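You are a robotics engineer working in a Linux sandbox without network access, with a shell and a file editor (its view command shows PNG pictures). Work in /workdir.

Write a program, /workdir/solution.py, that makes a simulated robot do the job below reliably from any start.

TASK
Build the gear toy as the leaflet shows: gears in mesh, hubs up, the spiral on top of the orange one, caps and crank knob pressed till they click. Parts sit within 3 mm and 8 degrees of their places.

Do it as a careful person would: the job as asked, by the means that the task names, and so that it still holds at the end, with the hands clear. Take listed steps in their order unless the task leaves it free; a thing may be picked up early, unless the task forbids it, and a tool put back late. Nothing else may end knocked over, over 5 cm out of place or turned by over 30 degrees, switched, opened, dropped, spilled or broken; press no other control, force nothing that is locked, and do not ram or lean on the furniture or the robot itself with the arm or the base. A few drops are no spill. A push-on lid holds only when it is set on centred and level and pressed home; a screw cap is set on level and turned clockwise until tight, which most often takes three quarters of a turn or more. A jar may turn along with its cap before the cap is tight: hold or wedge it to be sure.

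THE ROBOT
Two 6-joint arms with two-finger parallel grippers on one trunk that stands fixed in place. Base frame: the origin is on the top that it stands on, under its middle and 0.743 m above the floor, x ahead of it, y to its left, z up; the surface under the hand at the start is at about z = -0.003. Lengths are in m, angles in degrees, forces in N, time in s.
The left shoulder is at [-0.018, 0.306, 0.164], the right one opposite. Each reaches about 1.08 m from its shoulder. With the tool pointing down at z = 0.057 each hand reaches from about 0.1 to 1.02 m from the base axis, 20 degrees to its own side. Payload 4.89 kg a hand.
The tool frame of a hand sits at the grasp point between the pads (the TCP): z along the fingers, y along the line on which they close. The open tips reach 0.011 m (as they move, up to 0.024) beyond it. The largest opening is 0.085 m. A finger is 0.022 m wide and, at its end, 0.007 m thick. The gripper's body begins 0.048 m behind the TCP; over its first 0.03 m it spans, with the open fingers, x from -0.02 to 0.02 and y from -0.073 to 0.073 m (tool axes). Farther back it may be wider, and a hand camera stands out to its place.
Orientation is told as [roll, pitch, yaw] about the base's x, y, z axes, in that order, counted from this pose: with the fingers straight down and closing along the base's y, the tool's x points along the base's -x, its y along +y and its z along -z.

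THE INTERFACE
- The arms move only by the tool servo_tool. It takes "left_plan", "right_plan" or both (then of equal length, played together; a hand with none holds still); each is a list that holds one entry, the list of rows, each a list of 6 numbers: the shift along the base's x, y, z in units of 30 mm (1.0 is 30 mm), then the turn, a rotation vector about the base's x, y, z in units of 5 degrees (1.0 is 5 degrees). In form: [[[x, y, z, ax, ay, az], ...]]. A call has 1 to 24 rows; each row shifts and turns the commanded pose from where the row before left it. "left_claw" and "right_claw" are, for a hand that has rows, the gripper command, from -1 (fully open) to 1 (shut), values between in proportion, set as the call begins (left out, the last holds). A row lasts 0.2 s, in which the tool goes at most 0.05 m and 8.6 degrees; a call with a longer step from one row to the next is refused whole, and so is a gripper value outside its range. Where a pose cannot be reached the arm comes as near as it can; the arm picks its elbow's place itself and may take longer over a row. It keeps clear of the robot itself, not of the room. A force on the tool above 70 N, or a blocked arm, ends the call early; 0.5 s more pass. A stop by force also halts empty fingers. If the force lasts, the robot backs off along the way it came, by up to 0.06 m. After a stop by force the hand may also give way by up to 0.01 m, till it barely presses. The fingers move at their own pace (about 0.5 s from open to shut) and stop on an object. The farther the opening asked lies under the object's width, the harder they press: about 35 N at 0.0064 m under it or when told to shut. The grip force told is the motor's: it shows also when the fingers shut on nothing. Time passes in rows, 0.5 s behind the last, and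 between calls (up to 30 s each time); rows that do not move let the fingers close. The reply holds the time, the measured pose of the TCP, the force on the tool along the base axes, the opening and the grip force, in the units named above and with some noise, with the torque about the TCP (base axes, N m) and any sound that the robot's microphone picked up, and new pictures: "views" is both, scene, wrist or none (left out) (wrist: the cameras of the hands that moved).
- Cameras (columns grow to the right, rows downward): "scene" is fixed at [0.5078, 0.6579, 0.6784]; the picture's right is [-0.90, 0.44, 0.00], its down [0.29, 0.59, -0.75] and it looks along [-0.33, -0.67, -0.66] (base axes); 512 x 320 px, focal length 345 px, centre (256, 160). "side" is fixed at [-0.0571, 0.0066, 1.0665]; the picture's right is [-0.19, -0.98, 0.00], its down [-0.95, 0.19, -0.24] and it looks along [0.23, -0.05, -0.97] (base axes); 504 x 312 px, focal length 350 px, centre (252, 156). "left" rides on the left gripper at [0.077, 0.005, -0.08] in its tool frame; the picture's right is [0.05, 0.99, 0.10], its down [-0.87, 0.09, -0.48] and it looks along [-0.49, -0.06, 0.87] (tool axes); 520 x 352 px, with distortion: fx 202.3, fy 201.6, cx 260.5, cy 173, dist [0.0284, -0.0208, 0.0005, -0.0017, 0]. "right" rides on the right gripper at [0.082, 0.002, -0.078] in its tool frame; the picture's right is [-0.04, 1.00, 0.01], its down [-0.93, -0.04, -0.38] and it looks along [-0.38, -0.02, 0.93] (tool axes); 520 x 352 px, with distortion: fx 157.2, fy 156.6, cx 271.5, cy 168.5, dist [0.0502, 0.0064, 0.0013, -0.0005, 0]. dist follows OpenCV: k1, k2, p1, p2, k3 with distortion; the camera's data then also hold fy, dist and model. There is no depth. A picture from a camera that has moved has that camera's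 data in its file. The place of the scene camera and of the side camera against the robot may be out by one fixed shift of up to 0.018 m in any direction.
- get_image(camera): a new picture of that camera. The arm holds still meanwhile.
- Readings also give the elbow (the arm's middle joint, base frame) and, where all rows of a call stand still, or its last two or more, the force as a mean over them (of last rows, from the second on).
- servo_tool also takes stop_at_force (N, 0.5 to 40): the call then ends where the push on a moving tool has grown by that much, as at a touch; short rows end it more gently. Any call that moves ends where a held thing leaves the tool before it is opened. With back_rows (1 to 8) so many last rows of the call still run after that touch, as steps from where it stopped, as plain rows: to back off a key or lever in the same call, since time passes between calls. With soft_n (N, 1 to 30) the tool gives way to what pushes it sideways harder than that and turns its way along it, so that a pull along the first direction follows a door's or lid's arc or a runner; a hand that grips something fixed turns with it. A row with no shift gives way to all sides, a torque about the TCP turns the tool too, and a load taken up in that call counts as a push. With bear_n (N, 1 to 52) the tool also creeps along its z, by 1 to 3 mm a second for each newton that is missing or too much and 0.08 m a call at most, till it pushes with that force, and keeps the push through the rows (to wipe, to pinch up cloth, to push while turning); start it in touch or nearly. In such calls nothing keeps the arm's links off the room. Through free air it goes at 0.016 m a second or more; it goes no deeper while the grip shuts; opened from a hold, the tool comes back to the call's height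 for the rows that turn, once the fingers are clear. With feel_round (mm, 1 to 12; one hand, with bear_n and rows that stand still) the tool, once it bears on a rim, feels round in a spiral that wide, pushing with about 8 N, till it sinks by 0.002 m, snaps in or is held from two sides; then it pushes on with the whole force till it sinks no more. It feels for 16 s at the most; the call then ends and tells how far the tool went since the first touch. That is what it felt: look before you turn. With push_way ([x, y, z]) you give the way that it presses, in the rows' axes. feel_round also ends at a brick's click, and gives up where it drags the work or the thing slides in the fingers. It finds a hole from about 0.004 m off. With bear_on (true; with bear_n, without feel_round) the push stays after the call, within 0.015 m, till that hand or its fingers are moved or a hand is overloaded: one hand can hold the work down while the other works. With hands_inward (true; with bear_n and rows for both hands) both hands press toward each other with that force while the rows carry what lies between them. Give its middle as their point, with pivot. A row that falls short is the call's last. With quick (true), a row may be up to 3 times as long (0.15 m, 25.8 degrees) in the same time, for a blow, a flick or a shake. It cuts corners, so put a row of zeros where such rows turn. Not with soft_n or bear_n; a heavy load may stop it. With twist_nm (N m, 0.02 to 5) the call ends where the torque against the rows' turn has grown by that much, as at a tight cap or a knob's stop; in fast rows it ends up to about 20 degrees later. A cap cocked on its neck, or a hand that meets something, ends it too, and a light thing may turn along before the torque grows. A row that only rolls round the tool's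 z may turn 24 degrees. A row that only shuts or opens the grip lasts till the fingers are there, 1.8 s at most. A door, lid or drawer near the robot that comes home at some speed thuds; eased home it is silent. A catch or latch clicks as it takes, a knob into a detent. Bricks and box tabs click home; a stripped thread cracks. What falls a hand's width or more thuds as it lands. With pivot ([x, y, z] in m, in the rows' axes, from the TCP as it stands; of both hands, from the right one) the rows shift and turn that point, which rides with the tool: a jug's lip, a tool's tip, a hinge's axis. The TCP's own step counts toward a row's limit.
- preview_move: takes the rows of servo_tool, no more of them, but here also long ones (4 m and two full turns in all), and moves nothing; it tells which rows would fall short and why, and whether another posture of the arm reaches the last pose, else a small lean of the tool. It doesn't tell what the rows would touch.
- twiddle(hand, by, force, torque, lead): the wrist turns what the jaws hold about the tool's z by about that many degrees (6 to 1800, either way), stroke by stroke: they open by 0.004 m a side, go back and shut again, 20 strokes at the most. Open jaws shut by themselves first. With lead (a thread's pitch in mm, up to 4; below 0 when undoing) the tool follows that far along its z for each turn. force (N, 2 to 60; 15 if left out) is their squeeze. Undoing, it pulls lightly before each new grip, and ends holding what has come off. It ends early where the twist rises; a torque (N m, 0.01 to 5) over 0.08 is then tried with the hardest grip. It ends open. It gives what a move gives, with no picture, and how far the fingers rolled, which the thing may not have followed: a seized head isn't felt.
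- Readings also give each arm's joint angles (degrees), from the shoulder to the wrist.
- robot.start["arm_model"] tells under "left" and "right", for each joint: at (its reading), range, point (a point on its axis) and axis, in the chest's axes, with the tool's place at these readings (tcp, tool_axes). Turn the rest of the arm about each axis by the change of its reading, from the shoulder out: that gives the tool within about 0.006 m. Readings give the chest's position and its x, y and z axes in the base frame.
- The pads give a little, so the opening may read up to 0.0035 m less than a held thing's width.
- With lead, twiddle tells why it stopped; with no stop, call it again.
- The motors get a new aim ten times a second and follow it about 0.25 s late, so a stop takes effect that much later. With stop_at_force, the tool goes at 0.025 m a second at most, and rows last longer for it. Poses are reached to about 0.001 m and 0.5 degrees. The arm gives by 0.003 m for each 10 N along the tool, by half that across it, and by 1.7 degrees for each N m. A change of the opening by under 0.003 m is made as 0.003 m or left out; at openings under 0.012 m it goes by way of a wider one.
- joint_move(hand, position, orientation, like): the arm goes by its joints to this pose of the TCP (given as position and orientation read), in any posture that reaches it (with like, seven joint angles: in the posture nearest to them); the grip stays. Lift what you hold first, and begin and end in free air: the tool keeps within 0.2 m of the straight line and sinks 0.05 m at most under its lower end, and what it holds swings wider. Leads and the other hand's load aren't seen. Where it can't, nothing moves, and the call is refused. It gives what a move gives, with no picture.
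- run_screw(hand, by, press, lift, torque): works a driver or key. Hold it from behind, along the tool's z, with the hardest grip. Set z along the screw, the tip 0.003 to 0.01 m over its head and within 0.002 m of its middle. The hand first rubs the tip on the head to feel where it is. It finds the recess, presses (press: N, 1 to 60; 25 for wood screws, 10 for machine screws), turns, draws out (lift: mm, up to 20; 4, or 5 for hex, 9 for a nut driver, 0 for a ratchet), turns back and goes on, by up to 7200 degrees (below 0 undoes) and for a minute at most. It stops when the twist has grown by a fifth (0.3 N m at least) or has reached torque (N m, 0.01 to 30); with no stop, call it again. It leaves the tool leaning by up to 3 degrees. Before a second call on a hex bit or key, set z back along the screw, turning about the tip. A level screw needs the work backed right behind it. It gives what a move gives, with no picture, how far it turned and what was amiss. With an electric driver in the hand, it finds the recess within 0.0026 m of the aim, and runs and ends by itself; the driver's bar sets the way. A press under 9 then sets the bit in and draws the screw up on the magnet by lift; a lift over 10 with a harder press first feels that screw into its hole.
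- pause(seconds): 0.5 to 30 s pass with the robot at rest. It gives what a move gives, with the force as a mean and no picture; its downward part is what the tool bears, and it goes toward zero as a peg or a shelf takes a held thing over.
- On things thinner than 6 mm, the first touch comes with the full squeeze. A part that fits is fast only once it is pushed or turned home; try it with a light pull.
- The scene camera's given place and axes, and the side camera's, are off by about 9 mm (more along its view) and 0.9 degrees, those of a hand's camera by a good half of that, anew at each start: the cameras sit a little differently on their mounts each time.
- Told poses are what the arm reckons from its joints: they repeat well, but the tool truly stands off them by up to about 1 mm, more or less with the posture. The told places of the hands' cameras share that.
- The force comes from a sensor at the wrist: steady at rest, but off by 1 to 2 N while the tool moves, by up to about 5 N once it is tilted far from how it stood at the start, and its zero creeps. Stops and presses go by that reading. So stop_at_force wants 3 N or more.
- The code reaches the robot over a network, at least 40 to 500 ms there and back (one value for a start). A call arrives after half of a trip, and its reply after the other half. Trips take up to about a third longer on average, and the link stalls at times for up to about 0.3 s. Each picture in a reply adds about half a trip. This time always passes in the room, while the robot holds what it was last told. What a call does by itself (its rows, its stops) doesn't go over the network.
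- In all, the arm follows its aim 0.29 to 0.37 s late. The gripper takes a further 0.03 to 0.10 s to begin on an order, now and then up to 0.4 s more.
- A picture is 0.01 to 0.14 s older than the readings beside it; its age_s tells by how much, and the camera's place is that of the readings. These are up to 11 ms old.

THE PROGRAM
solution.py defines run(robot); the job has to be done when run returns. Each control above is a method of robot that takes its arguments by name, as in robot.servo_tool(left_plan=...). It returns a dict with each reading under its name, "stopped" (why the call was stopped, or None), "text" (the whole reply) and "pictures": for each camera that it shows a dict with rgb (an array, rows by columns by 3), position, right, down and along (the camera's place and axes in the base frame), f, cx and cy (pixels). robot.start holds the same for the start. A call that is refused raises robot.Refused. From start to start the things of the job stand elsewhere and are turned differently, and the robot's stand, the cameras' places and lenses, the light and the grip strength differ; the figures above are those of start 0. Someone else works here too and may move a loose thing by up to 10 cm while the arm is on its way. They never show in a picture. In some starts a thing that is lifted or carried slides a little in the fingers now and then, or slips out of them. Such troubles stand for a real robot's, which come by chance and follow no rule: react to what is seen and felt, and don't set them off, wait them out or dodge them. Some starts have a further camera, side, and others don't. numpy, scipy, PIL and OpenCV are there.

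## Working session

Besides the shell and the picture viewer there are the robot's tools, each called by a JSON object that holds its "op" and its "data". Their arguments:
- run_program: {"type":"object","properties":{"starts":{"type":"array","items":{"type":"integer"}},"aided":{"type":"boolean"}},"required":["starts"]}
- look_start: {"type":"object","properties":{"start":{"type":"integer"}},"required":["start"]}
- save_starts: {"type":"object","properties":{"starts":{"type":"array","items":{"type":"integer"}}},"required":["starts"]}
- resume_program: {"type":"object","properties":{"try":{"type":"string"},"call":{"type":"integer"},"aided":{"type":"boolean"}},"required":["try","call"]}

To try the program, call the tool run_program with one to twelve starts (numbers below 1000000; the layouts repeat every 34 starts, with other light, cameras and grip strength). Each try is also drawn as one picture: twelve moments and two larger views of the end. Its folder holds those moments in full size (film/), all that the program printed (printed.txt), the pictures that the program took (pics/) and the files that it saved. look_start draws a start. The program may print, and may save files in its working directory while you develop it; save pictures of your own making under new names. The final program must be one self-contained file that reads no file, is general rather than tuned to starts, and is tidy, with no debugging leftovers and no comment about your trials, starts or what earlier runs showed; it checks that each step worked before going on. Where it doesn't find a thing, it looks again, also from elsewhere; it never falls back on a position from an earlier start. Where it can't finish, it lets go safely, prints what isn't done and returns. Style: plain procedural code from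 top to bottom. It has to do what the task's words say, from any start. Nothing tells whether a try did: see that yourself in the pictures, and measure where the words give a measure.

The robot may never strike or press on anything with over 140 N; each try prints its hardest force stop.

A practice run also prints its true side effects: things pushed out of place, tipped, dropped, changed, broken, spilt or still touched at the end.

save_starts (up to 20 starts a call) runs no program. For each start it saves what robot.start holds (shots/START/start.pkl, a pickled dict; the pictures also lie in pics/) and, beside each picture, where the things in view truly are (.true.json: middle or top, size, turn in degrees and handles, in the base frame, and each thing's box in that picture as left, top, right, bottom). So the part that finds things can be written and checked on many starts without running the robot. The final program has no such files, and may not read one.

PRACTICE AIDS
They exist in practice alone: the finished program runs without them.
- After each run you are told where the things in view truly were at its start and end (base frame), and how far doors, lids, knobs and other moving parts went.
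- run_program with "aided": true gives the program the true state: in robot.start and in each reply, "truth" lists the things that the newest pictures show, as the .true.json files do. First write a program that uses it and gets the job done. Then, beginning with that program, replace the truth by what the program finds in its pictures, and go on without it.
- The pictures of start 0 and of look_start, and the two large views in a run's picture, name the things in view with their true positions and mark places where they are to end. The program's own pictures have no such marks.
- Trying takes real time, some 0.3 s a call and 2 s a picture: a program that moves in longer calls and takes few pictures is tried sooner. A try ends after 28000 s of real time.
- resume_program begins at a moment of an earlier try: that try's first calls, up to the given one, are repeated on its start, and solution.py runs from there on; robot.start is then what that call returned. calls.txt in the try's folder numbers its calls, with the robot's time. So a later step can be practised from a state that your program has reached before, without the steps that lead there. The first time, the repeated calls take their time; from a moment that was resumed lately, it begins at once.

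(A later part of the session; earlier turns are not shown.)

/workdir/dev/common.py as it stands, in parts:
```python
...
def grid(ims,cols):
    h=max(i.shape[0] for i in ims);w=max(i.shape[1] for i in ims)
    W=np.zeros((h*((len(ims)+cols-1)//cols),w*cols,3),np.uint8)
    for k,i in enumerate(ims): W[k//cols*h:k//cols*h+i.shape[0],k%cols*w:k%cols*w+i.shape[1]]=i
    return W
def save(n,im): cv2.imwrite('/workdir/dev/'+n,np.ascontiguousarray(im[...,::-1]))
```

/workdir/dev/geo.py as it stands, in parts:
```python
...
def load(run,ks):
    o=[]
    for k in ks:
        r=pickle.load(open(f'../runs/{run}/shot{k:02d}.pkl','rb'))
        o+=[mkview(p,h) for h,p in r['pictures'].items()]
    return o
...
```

```bash
cd /workdir && cat dev/common.py dev/geo.py dev/head0.py && cat dev/t3.py && cat dev/lst.py dev/mont.py
```

```text
import json,glob,pickle,numpy as np,cv2
np.set_printoptions(precision=4,suppress=True,linewidth=200)
def truth(s):
    T={}
    for k in range(s%34,400,34):
      for f in glob.glob(f'/workdir/shots/{k}/pics/*.true.json'):
        for t in json.load(open(f))['things']:
            T[(t['name'],tuple(t['centre']))]=t
    return list(T.values())
def start(s): return pickle.load(open(f'/workdir/shots/{s}/start.pkl','rb'))
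def proj(p,X):
    d=(X-p['position'])@np.array([p['right'],p['down'],p['along']]).T
    x=d[...,0]/d[...,2];y=d[...,1]/d[...,2]
    if 'dist' in p:
        k1,k2,p1,p2,k3=p['dist'];r2=x*x+y*y;g=1+k1*r2+k2*r2*r2+k3*r2**3
        x,y=x*g+2*p1*x*y+p2*(r2+2*x*x),y*g+p1*(r2+2*y*y)+2*p2*x*y
    return np.stack([p['f']*x+p['cx'],p.get('fy',p['f'])*y+p['cy']],-1)
def grid(ims,cols):
    h=max(i.shape[0] for i in ims);w=max(i.shape[1] for i in ims)
    W=np.zeros((h*((len(ims)+cols-1)//cols),w*cols,3),np.uint8)
    for k,i in enumerate(ims): W[k//cols*h:k//cols*h+i.shape[0],k%cols*w:k%cols*w+i.shape[1]]=i
    return W
def save(n,im): cv2.imwrite('/workdir/dev/'+n,np.ascontiguousarray(im[...,::-1]))
from common import *
from scipy.spatial.transform import Rotation as Rot
from scipy.optimize import least_squares
from scipy import ndimage
def mkview(p,hand):
    return dict(img=p['rgb'].astype(np.float32),K=(p['f'],p.get('fy',p['f']),p['cx'],p['cy']),dist=p['dist'],pos=p['position'],rot=Rot.from_matrix(np.array([p['right'],p['down'],p['along']]).T).as_matrix(),hand=hand)
def cam(v,m): return v['pos']+v['rot']@m[:3],v['rot']@Rot.from_rotvec(m[3:6]).as_matrix()
def project(v,X,m,off=(0,0)):
    c,R=cam(v,m);d=(X-c)@R;x=d[...,0]/d[...,2];y=d[...,1]/d[...,2]
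    k1,k2,p1,p2,k3=v['dist'];r2=x*x+y*y;g=1+k1*r2+k2*r2*r2
    x,y=x*g+2*p1*x*y+p2*(r2+2*x*x),y*g+p1*(r2+2*y*y)+2*p2*x*y
    return np.stack([v['K'][0]*x+v['K'][2]+off[0],v['K'][1]*y+v['K'][3]+off[1]],-1)
def samp(img,uv): return np.stack([ndimage.map_coordinates(img[...,c],[uv[...,1],uv[...,0]],order=1,mode='constant',cval=np.nan) for c in range(3)],-1)
def edges(img,uv,n,reach,w=None):
    t=np.arange(-reach-2,reach+2.01,0.25)
    pr=samp(img,uv[:,None]+t[None,:,None]*n[:,None])
    g=ndimage.gaussian_filter1d(pr,2.8,axis=1,order=1)[:,7:-7]*4;t=t[7:-7]
    g=np.linalg.norm(g,axis=-1) if w is None else -g@w
    ok=np.isfinite(g).all(1);g=np.nan_to_num(g)
    k=g[:,1:-1].argmax(1)+1;i=np.arange(len(k));a,b,c=g[i,k-1],g[i,k],g[i,k+1]
    ok&=(b>=a)&(b>=c)&(b>2)
    return t[k]+0.125*(a-c)/(a-2*b+c-1e-9),b*ok
def ring(r,z,n=32,c=(0,0)):
    a=np.arange(n)*2*np.pi/n;return np.c_[c[0]+r*np.cos(a),c[1]+r*np.sin(a),np.full(n,z)]
def outline(uv,hull,step=2.0):
    idx=cv2.convexHull(uv.astype(np.float32),returnPoints=False)[:,0] if hull else np.arange(len(uv))
    if cv2.contourArea(uv[idx].astype(np.float32),True)<0: idx=idx[::-1]
    j=np.roll(idx,-1);d=uv[j]-uv[idx];L=np.linalg.norm(d,axis=1)+1e-9;cs=np.r_[0,np.cumsum(L)]
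    s=np.arange(step/2,min(cs[-1],3000),step);k=np.searchsorted(cs,s)-1
    return idx[k],j[k],((s-cs[k])/L[k])[:,None],np.c_[d[k,1],-d[k,0]]/L[k,None]
def Rz(a): return Rot.from_euler('z',a).as_matrix()
def fit(views,P,free,model,reaches,show=None):
    """model(P)-> list of (verts,hull,w,occluders idx, filter)"""
    def mnt(P,v): return np.array([P[v['hand'][0]+str(i)] for i in range(6)])
    for reach in reaches:
        obs=[]
        for v in views:
            M=model(P,v);U=[project(v,m[0],mnt(P,v),(P['ox'],P['oy'])) for m in M]
            for k,(X,hull,w,occ) in enumerate(M):
                if w is False: continue
                i,j,t,n=outline(U[k],hull,1.5);uv=project(v,X[i]*(1-t)+X[j]*t,mnt(P,v),(P['ox'],P['oy']))
                d,s=edges(v['img'],uv,n,reach,w)
                for o in occ:
                    H=cv2.convexHull(U[o].astype(np.float32))
                    s=s*np.array([cv2.pointPolygonTest(H,tuple(map(float,q)),True)<-1 for q in uv])
                ok=s>0;obs.append((v,k,i[ok],j[ok],t[ok],n[ok],(uv+d[:,None]*n)[ok],np.minimum(s[ok]/10,1)))
        def res(x,split=False):
            Q=dict(P);Q.update(zip(free,x));o=[];cache={}
            for v,k,i,j,t,n,uv,w in obs:
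                if id(v) not in cache: cache[id(v)]=model(Q,v)
                X=cache[id(v)][k][0];o.append(w*((project(v,X[i]*(1-t)+X[j]*t,mnt(Q,v),(Q['ox'],Q['oy']))-uv)*n).sum(1))
            return o if split else np.concatenate(o)
        s=least_squares(res,[P[k] for k in free],loss='cauchy',f_scale=max(.25,reach/6),x_scale='jac',max_nfev=8)
        P.update(zip(free,s.x))
    print('n',len(s.fun),'mad',np.median(abs(s.fun)).round(3))
    if show:
        ims=[]
        for v in views[:show[1]]:
            pts=np.concatenate([o[6] for o in obs if o[0] is v]);c=np.round(pts.mean(0));w=show[2];z=440/w
            im=cv2.resize(cv2.getRectSubPix(v['img'].astype(np.uint8),(w,w),tuple(c+.5)),(440,440),interpolation=cv2.INTER_CUBIC)
            for X,hull,_,_ in model(P,v):
                U=project(v,X,mnt(P,v),(P['ox'],P['oy']));i,j,t,n=outline(U,hull,1.5)
                for q in U[i]*(1-t)+U[j]*t: cv2.circle(im,tuple(((q-c-.5)*z+219.5).round().astype(int)),0,(0,255,255))
            ims.append(im)
        save(show[0],grid(ims,4))
    return P
def load(run,ks):
    o=[]
    for k in ks:
        r=pickle.load(open(f'../runs/{run}/shot{k:02d}.pkl','rb'))
        o+=[mkview(p,h) for h,p in r['pictures'].items()]
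    return o
WARM=np.array([1,0,-1.]);DARK=-np.ones(3)/2
def rrect(a,b,r,z):
    o=[]
    for k,(sx,sy) in enumerate([(1,1),(-1,1),(-1,-1),(1,-1)]):
        t=np.linspace(0,np.pi/2,6)+k*np.pi/2;o.append(np.c_[sx*(a-r)+r*np.cos(t),sy*(b-r)+r*np.sin(t),np.full(6,z)])
    return np.concatenate(o)
def board(P,v,axles=True):
    d=np.array([P['dx'],P['dy'],P['dz']])*(v['hand']=='left')
    T=lambda X:X@Rz(P['yaw']+P['dw']*(v['hand']=='left')).T+[P['x'],P['y'],P['z']]+d
    o=[(T(rrect(P['a'],P['b'],P['r'],0)),False,WARM,[])]
    if axles:
        for k in range(5):
            c=(P[f'ax{k}'],P[f'ay{k}']);h=P[f'ah{k}']
            o.append((T(np.r_[ring(P['ar'],0,24,c),ring(P['ar'],h-.001,24,c),ring(P['ar']-.001,h,24,c)]),True,DARK,[]))
    return o
import numpy as np, pickle, time
from scipy.spatial.transform import Rotation as Rot
R0=np.diag([-1,1,-1.])
S={}
def rpy(o): return Rot.from_euler('xyz',o,degrees=True).as_matrix()@R0
def move(robot,h,p,o,views=None,**kw):
    r=S['r']; p0=np.array(r[h+'_position']); Ra=rpy(r[h+'_orientation'])
    d=np.array(p)-p0; rv=Rot.from_matrix(rpy(o)@Ra.T).as_rotvec(degrees=True)
    n=int(max(1,np.ceil(np.linalg.norm(d)/0.045),np.ceil(np.linalg.norm(rv)/8.4)))
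    rows=[list(np.r_[d/n/0.03,rv/n/5])]*n+[[0]*6]*2
    a={h+'_plan':[rows]}; a.update(kw)
    if views: a['views']=views
    r=robot.servo_tool(**a); S['r']=r
    print(h,np.round(p,4),o,'->',r[h+'_position'],r[h+'_orientation'],r['stopped'],r['time_s'],r[h+'_joint angles'])
    if views:
        S['n']=S.get('n',0)+1
        pickle.dump(r,open(f"shot{S['n']:02d}.pkl",'wb'))
    return r
def prev(robot,h,poses):
    r=S['r']; p0=np.array(r[h+'_position']); Ra=rpy(r[h+'_orientation']);rows=[]
    for p,o in poses:
        d=np.array(p)-p0; rv=Rot.from_matrix(rpy(o)@Ra.T).as_rotvec(degrees=True)
        rows.append(list(np.r_[d/0.03,rv/5]));p0=np.array(p);Ra=rpy(o)
    return robot.preview_move(**{h+'_plan':[rows]})['text']
from geo import *
V=load('007_start24',range(1,21))
P,A=pickle.load(open('P24.pkl','rb'));A=A[A[:,0].argsort()]/1000
M=[h+str(i) for h in'lr' for i in range(6)]
pr=lambda P,f:print({k:round(float(P[k])*1000,2) for k in f})
P.update(ox=-.5,oy=-.5,ar=.0045,bev=.001,z=.014)
for k in range(5): P.update({f'ax{k}':A[k,0],f'ay{k}':A[k,1],f'ah{k}':.039 if k==3 else .031})
def board2(P,v):
    o=board(P,v);o[0]=(o[0][0]-[0,0,P['bev']],)+o[0][1:];return o
free=M+'x y z yaw a b r dx dy dz dw ar bev'.split()+[f'a{c}{k}' for k in range(5) for c in'xyh']
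P=fit(V,P,free,board2,[3,2,1.5]);pr(P,free)
A=np.array([[P[f'ax{k}'],P[f'ay{k}']] for k in range(5)]);d=np.diff(A,axis=0);print(np.linalg.norm(d,axis=1),np.degrees(np.arctan2(d[:,1],d[:,0])))
pickle.dump(P,open('P24b.pkl','wb'))
def gearm(N):
    def m(P,v):
        rp=N*.00243
        half=np.array([[rp+P['t0'],P['w0']],[rp-.002,P['w1']],[rp+.001,P['w2']],[rp+P['t3'],P['w3']]])
        half[0,0]=np.sqrt(half[0,0]**2-half[0,1]**2)
        t=np.r_[half*[1,-1],half[::-1]];o=np.concatenate([t@Rz(P['yaw']+k*2*np.pi/N)[:2,:2].T for k in range(N)])
        c=np.array([P['x'],P['y'],0])
        L=[(np.c_[o,np.full(len(o),P['zp'])]+c,False,None,[1]),(ring(P['hr'],P['zh'])+c,False,None,[]),(ring(P['br'],P['zh'])+c,False,DARK,[])]
        if N==20: L.append((ring(P['kr'],P['zp'],24,(P['kx'],P['ky']))@Rz(P['yaw']).T+c,False,DARK,[1]))
        return L
    return m
G=dict(P,x=.378,y=-.248,yaw=np.radians(11),t0=-.006,w0=.003,w1=.003,w2=.002,t3=.005,w3=.001,zp=.005,zh=.015,hr=.012,br=.005,kr=.004,kx=.031,ky=0)
f='x y yaw t0 w0 w1 w2 t3 w3 zp zh hr br'.split()
G=fit(load('007_start24',range(21,25)),G,f+['kr','kx','ky'],gearm(20),[3,2,1.5,1],('g1.png',4,200));pr(G,f+['kr','kx','ky'])
G.update(x=.335,y=-.403,yaw=np.radians(79))
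G=fit(load('007_start24',range(29,33)),G,f,gearm(12),[3,2,1.5,1],('g2.png',4,130));pr(G,f)
def knob(P,v):
    T=lambda X:X[:,[2,0,1]]@Rz(P['yaw']).T+[P['x'],P['y'],P['z']]
    return [(T(np.r_[ring(P['R'],0),ring(P['R'],P['L']-.003),ring(P['R']-.001,P['L']-.001),ring(P['R']-.003,P['L'])]),True,WARM,[1]),(T(np.r_[ring(P['pr'],0),ring(P['pr'],-P['pl']+.0006),ring(P['pr']-.0006,-P['pl'])]),True,WARM,[0])]
K=dict(P,x=.398-.012*.85,y=-.164-.012*.53,z=.003,yaw=np.radians(32),R=.0085,L=.034,pr=.004,pl=.007);f='x y z yaw R L pr pl'.split()
K=fit(load('007_start24',range(25,29)),K,f,knob,[3,2,1.5],('g3.png',4,90));pr(K,f)
save('a.png',grid([cv2.imread(f'g{k}.png')[...,::-1] for k in(1,2,3)],1))
import json,glob,sys,pickle
for s in range(int(sys.argv[1]),int(sys.argv[2])):
    T={}
    for f in glob.glob(f'shots/{s}/pics/*.true.json'):
        for t in json.load(open(f))['things']:
            T[(t['name'],tuple(t['centre']))]=t
    st=pickle.load(open(f'shots/{s}/start.pkl','rb'))
    print('START',s,list(st['pictures']),st['left_position'],st['right_position'],st['left_orientation'],st['right_orientation'])
    for k in sorted(T):
        t=T[k];print('  ',t['name'],t['centre'],t['size'],t['yaw'],t['tilt'],t['foot_top_z'],{a:b for a,b in t.items() if a not in('name','centre','size','yaw','tilt','foot_top_z','box')} or '')
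import sys,cv2,numpy as np
# mont.py out cols scale rot files...
out,cols,sc,rot=sys.argv[1],int(sys.argv[2]),float(sys.argv[3]),int(sys.argv[4])
ims=[cv2.imread(f) for f in sys.argv[5:]]
ims=[cv2.resize(i[::-1,::-1] if rot else i,None,fx=sc,fy=sc,interpolation=cv2.INTER_CUBIC) for i in ims]
for i,f in zip(ims,sys.argv[5:]): cv2.putText(i,f.split('/')[-1][:-4],(3,14),0,0.5,(0,255,255),1)
h=max(i.shape[0] for i in ims);w=max(i.shape[1] for i in ims)
W=np.zeros((h*((len(ims)+cols-1)//cols),w*cols,3),np.uint8)
for k,i in enumerate(ims): W[k//cols*h:k//cols*h+i.shape[0],k%cols*w:k%cols*w+i.shape[1]]=i
cv2.imwrite(out,W)
```

```bash
cd /workdir && python dev/lst.py 0 3 && python dev/lst.py 24 25; python dev/mont.py dev/a.png 2 1.5 0 start0/pics/000_scene.png start0/pics/000_side.png start0/pics/000_left.png start0/pics/000_right.png; ls runs/004_start13 runs/004_start13/pics | head -70
```

```text
START 0 ['scene', 'right', 'left', 'side'] [0.4737, -0.0272, 0.2983] [0.383, -0.41, 0.3107] [-0.1, 0.0, 0.0] [0.0, 0.0, 0.0]
   axle cap [0.071, 0.038, 0.005] [0.021, 0.021, 0.015] 25.0 0 [-0.003, 0.012] 
   axle cap [0.071, 0.156, 0.005] [0.021, 0.021, 0.015] 8.0 0 [-0.003, 0.012] 
   axle cap [0.304, -0.042, 0.005] [0.021, 0.021, 0.015] 36.0 0 [-0.003, 0.012] 
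   axle cap [0.346, 0.115, 0.005] [0.021, 0.021, 0.015] 132.0 0 [-0.003, 0.012] 
   axle cap [0.382, -0.269, 0.005] [0.021, 0.021, 0.015] 118.0 0 [-0.003, 0.012] 
   blue gear [0.213, -0.361, 0.007] [0.087, 0.087, 0.021] 82.0 0 [-0.003, 0.018] 
   crank knob [0.26, -0.225, 0.005] [0.017, 0.017, 0.04] -103.0 90 [-0.003, 0.014] 
   gear board [0.213, 0.048, 0.026] [0.295, 0.146, 0.058] -96.0 0 [-0.003, 0.055] 
   gear toy leaflet [0.509, 0.031, 0.135] [0.438, 0.201, 0.277] -95.0 0 [-0.003, 0.274] 
   green gear [0.36, 0.322, 0.007] [0.067, 0.067, 0.021] 7.0 0 [-0.003, 0.018] 
   orange gear [0.359, 0.247, 0.007] [0.047, 0.047, 0.021] 102.0 0 [-0.003, 0.018] 
   red gear [0.189, 0.287, 0.007] [0.106, 0.106, 0.021] -56.0 0 [-0.003, 0.018] 
   spiral disc [0.085, -0.257, 0.002] [0.049, 0.049, 0.009] 125.0 0 [-0.003, 0.006] 
   yellow gear [0.022, -0.138, 0.007] [0.057, 0.055, 0.021] -103.0 0 [-0.003, 0.018] 
START 1 ['scene', 'right', 'left', 'side'] [0.4796, 0.2909, 0.3234] [0.5935, -0.146, 0.2968] [0.0, 0.0, 0.0] [0.0, 0.0, 0.0]
   axle cap [0.26, -0.183, 0.007] [0.02, 0.02, 0.015] 165.0 0 [0.0, 0.014] 
   axle cap [0.354, 0.199, 0.007] [0.02, 0.02, 0.015] 72.0 0 [0.0, 0.014] 
   axle cap [0.387, -0.018, 0.007] [0.02, 0.02, 0.015] -82.0 0 [0.0, 0.014] 
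   axle cap [0.426, 0.257, 0.007] [0.02, 0.02, 0.015] 91.0 0 [0.0, 0.014] 
   axle cap [0.434, -0.031, 0.007] [0.02, 0.02, 0.015] 172.0 0 [0.0, 0.014] 
   blue gear [0.196, 0.399, 0.01] [0.085, 0.085, 0.02] 20.0 0 [0.0, 0.02] 
   crank knob [0.334, 0.138, 0.008] [0.016, 0.016, 0.04] -177.0 90 [0.0, 0.016] 
   gear board [0.236, 0.017, 0.028] [0.29, 0.143, 0.057] -76.0 0 [0.0, 0.057] 
   gear toy leaflet [0.594, 0.001, 0.134] [0.426, 0.195, 0.269] -83.0 0 [0.0, 0.269] 
   green gear [0.451, -0.217, 0.01] [0.066, 0.066, 0.02] -144.0 0 [0.0, 0.02] 
   orange gear [0.243, 0.249, 0.01] [0.046, 0.046, 0.02] 16.0 0 [0.0, 0.02] 
   red gear [0.081, 0.216, 0.01] [0.105, 0.105, 0.02] -142.0 0 [0.0, 0.02] 
   spiral disc [0.325, -0.38, 0.004] [0.048, 0.048, 0.009] 82.0 0 [0.0, 0.009] 
   yellow gear [0.262, -0.303, 0.01] [0.056, 0.054, 0.02] 112.0 0 [0.0, 0.02] 
START 2 ['scene', 'right', 'left', 'side'] [0.3877, -0.0257, 0.3372] [0.3532, -0.4364, 0.3165] [-0.1, 0.0, 0.0] [-0.2, 0.0, 0.2]
   axle cap [0.107, -0.072, 0.001] [0.021, 0.021, 0.015] -91.0 0 [-0.007, 0.008] 
   axle cap [0.146, 0.152, 0.001] [0.021, 0.021, 0.015] -129.0 0 [-0.007, 0.008] 
   axle cap [0.224, -0.02, 0.001] [0.021, 0.021, 0.015] 27.0 0 [-0.007, 0.008] 
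   axle cap [0.447, 0.162, 0.001] [0.021, 0.021, 0.015] -74.0 0 [-0.007, 0.008] 
   axle cap [0.455, 0.26, 0.001] [0.021, 0.021, 0.015] -81.0 0 [-0.007, 0.008] 
   blue gear [0.405, -0.22, 0.004] [0.086, 0.086, 0.021] -158.0 0 [-0.007, 0.014] 
   crank knob [0.331, -0.41, 0.002] [0.017, 0.017, 0.04] -16.0 90 [-0.007, 0.01] 
   gear board [0.335, 0.027, 0.023] [0.295, 0.145, 0.058] -91.0 0 [-0.007, 0.052] 
   gear toy leaflet [0.606, 0.116, 0.119] [0.399, 0.183, 0.252] -89.0 0 [-0.007, 0.245] 
   green gear [0.348, 0.251, 0.004] [0.067, 0.067, 0.021] 106.0 0 [-0.007, 0.014] 
   orange gear [0.322, 0.405, 0.004] [0.047, 0.047, 0.021] 147.0 0 [-0.007, 0.014] 
   red gear [0.183, 0.329, 0.004] [0.106, 0.106, 0.021] 79.0 0 [-0.007, 0.014] 
   spiral disc [0.135, -0.257, -0.002] [0.049, 0.049, 0.009] 137.0 0 [-0.007, 0.002] 
   yellow gear [0.254, -0.198, 0.004] [0.057, 0.055, 0.021] -65.0 0 [-0.007, 0.014] 
START 24 ['scene', 'right', 'left', 'side'] [0.5385, 0.1569, 0.3018] [0.5214, -0.3228, 0.2568] [0.0, 0.0, 0.0] [0.0, 0.0, 0.0]
   axle cap [0.201, -0.043, 0.002] [0.021, 0.021, 0.015] 79.0 0 [-0.005, 0.009] 
   axle cap [0.212, -0.198, 0.002] [0.021, 0.021, 0.015] 130.0 0 [-0.005, 0.009] 
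   axle cap [0.364, 0.31, 0.002] [0.021, 0.021, 0.015] -108.0 0 [-0.005, 0.009] 
   axle cap [0.42, -0.024, 0.002] [0.021, 0.021, 0.015] -15.0 0 [-0.005, 0.009] 
   axle cap [0.473, -0.194, 0.002] [0.021, 0.021, 0.015] 141.0 0 [-0.005, 0.009] 
   blue gear [0.147, 0.303, 0.005] [0.087, 0.087, 0.021] 176.0 0 [-0.005, 0.015] 
   crank knob [0.398, -0.164, 0.003] [0.017, 0.017, 0.041] 32.0 90 [-0.005, 0.011] 
   gear board [0.317, 0.032, 0.024] [0.297, 0.147, 0.059] -88.0 0 [-0.005, 0.053] 
   gear toy leaflet [0.593, 0.03, 0.137] [0.451, 0.207, 0.285] -87.0 0 [-0.005, 0.28] 
   green gear [0.335, -0.403, 0.005] [0.067, 0.067, 0.021] 79.0 0 [-0.005, 0.015] 
   orange gear [0.153, 0.1, 0.005] [0.048, 0.048, 0.021] 19.0 0 [-0.005, 0.015] 
   red gear [0.378, -0.248, 0.005] [0.107, 0.107, 0.021] 11.0 0 [-0.005, 0.015] 
   spiral disc [0.065, -0.275, -0.001] [0.05, 0.05, 0.009] -6.0 0 [-0.005, 0.003] 
   yellow gear [0.411, 0.419, 0.005] [0.057, 0.055, 0.021] -174.0 0 [-0.005, 0.015] 
runs/004_start13:
calls.txt
film
film.png
pics
printed.txt
shot01.pkl
shot02.pkl
shot03.pkl
shot04.pkl
shot05.pkl
shot06.pkl
shot07.pkl
shot08.pkl
shot09.pkl
shot10.pkl
shot11.pkl
shot12.pkl
shot13.pkl
shot14.pkl
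shot15.pkl
shot16.pkl
shot17.pkl
shot18.pkl
solution.py

runs/004_start13/pics:
000_left.json
000_left.png
000_right.json
000_right.png
000_scene.json
000_scene.png
000_side.json
000_side.png
002_left.json
002_left.png
003_left.json
003_left.png
005_left.json
005_left.png
006_left.json
006_left.png
007_left.json
007_left.png
009_left.json
009_left.png
010_left.json
010_left.png
011_left.json
011_left.png
013_left.json
013_left.png
014_left.json
014_left.png
015_left.json
015_left.png
017_left.json
017_left.png
019_left.json
019_left.png
023_left.json
023_left.png
027_left.json
027_left.png
031_left.json
031_left.png
035_left.json
035_left.png
039_left.json
```

View /workdir/dev/a.png

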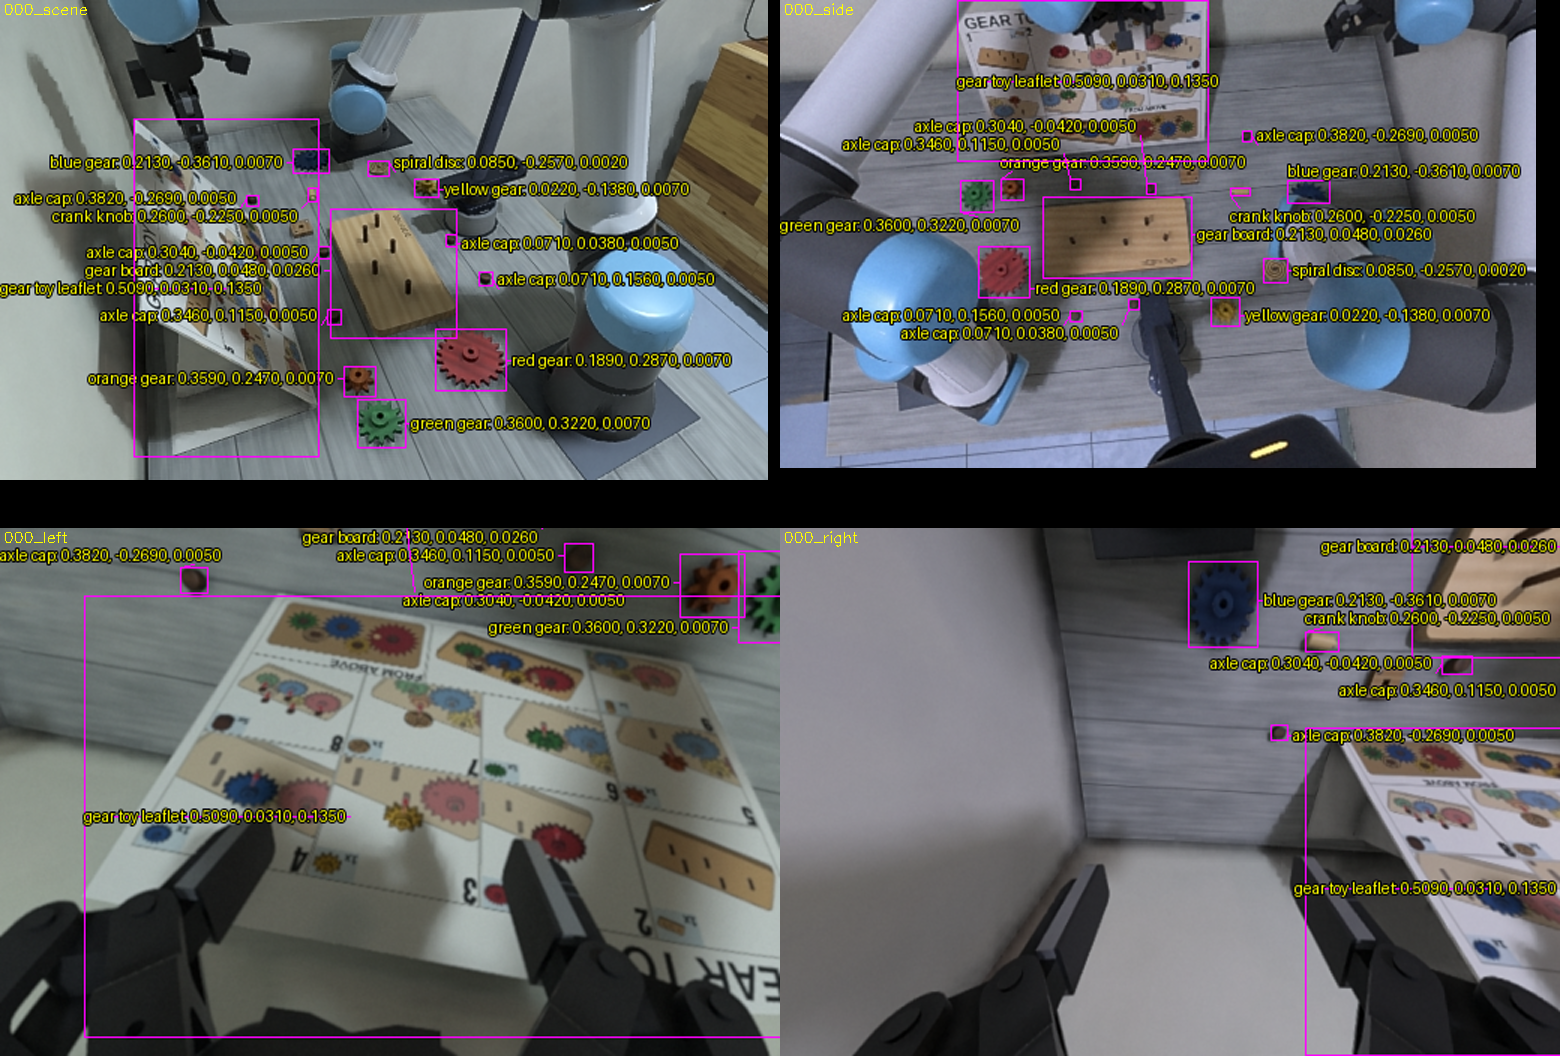

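```bash
cd /workdir/dev && python -c "
from common import *
ims=[]
for k in [1,2,3,4,5,6,7,8,9,10,17,16]:
    r=pickle.load(open(f'../runs/004_start13/shot{k:02d}.pkl','rb'))
    p=r['pictures']['left']; ims.append(p['rgb'][::-1,::-1].copy()); print(k,r['left_position'],r['left_orientation'])
save('a.png',grid(ims,3))
print(r.keys()); print(r['text'])
"
```

```text
1 [0.3887, 0.0714, 0.2299] [0.2, -30.0, 0.1]
2 [0.5384, 0.2011, 0.2498] [0.0, -29.7, 0.0]
3 [0.5386, 0.0701, 0.2495] [0.0, -30.1, -0.1]
4 [0.5374, -0.0583, 0.2503] [0.0, -30.0, -0.1]
5 [0.4827, 0.2003, 0.1696] [-0.1, -30.1, -0.1]
6 [0.4817, 0.0712, 0.1698] [0.0, -30.1, -0.1]
7 [0.4824, -0.0593, 0.1706] [0.0, -29.9, 0.2]
8 [0.4386, 0.2012, 0.0898] [0.0, -15.2, -0.1]
9 [0.439, 0.0713, 0.0904] [0.1, -14.7, 0.0]
10 [0.4395, -0.0589, 0.0902] [-0.1, -15.1, 0.1]
17 [0.4468, -0.0136, 0.0453] [0.0, 0.3, -0.4]
16 [0.4008, 0.0529, 0.0454] [0.0, -0.1, 0.1]
dict_keys(['stopped', 'text', 'time_s', 'left_position', 'left_orientation', 'left_ft_force', 'left_ft_torque', 'left_width', 'left_grasp_force', 'left_joint angles', 'left_elbow', 'right_position', 'right_orientation', 'right_ft_force', 'right_ft_torque', 'right_width', 'right_grasp_force', 'right_joint angles', 'right_elbow', "left joints allow a turn about the tool's z of", 'chest position', 'chest axes', 'truth', 'pictures'])
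time_s: 45.8
left_position: [0.4008, 0.0529, 0.0454]
left_orientation: [0.0, -0.1, 0.1]
left_ft_force: [-0.1, 0.0, 0.5]
left_ft_torque: [-0.01, -0.01, 0.02]
left_width: 0.0851
left_grasp_force: 0.1
left_joint angles: [31.6, 15.6, 0.0, 121.3, 136.9, 90.1, 31.7]
left_elbow: [0.1541, 0.354, 0.5729]
right_position: [0.4707, -0.3055, 0.2399]
right_orientation: [0.0, 0.0, 0.0]
right_ft_force: [0.0, 0.1, 0.2]
right_ft_torque: [-0.01, 0.0, 0.0]
right_width: 0.0851
right_grasp_force: 0.1
right_joint angles: [-2.7, -10.1, 0.0, 114.9, 104.9, 90.0, -2.7]
right_elbow: [-0.0141, -0.409, 0.583]
left joints allow a turn about the tool's z of: [200.0, -140.0]
chest position: [-0.0, -0.0001, 0.1642]
chest axes: [[1.0, 0.0, 0.0], [0.0, 1.0, 0.0], [0.0, 0.0, 1.0]]
```

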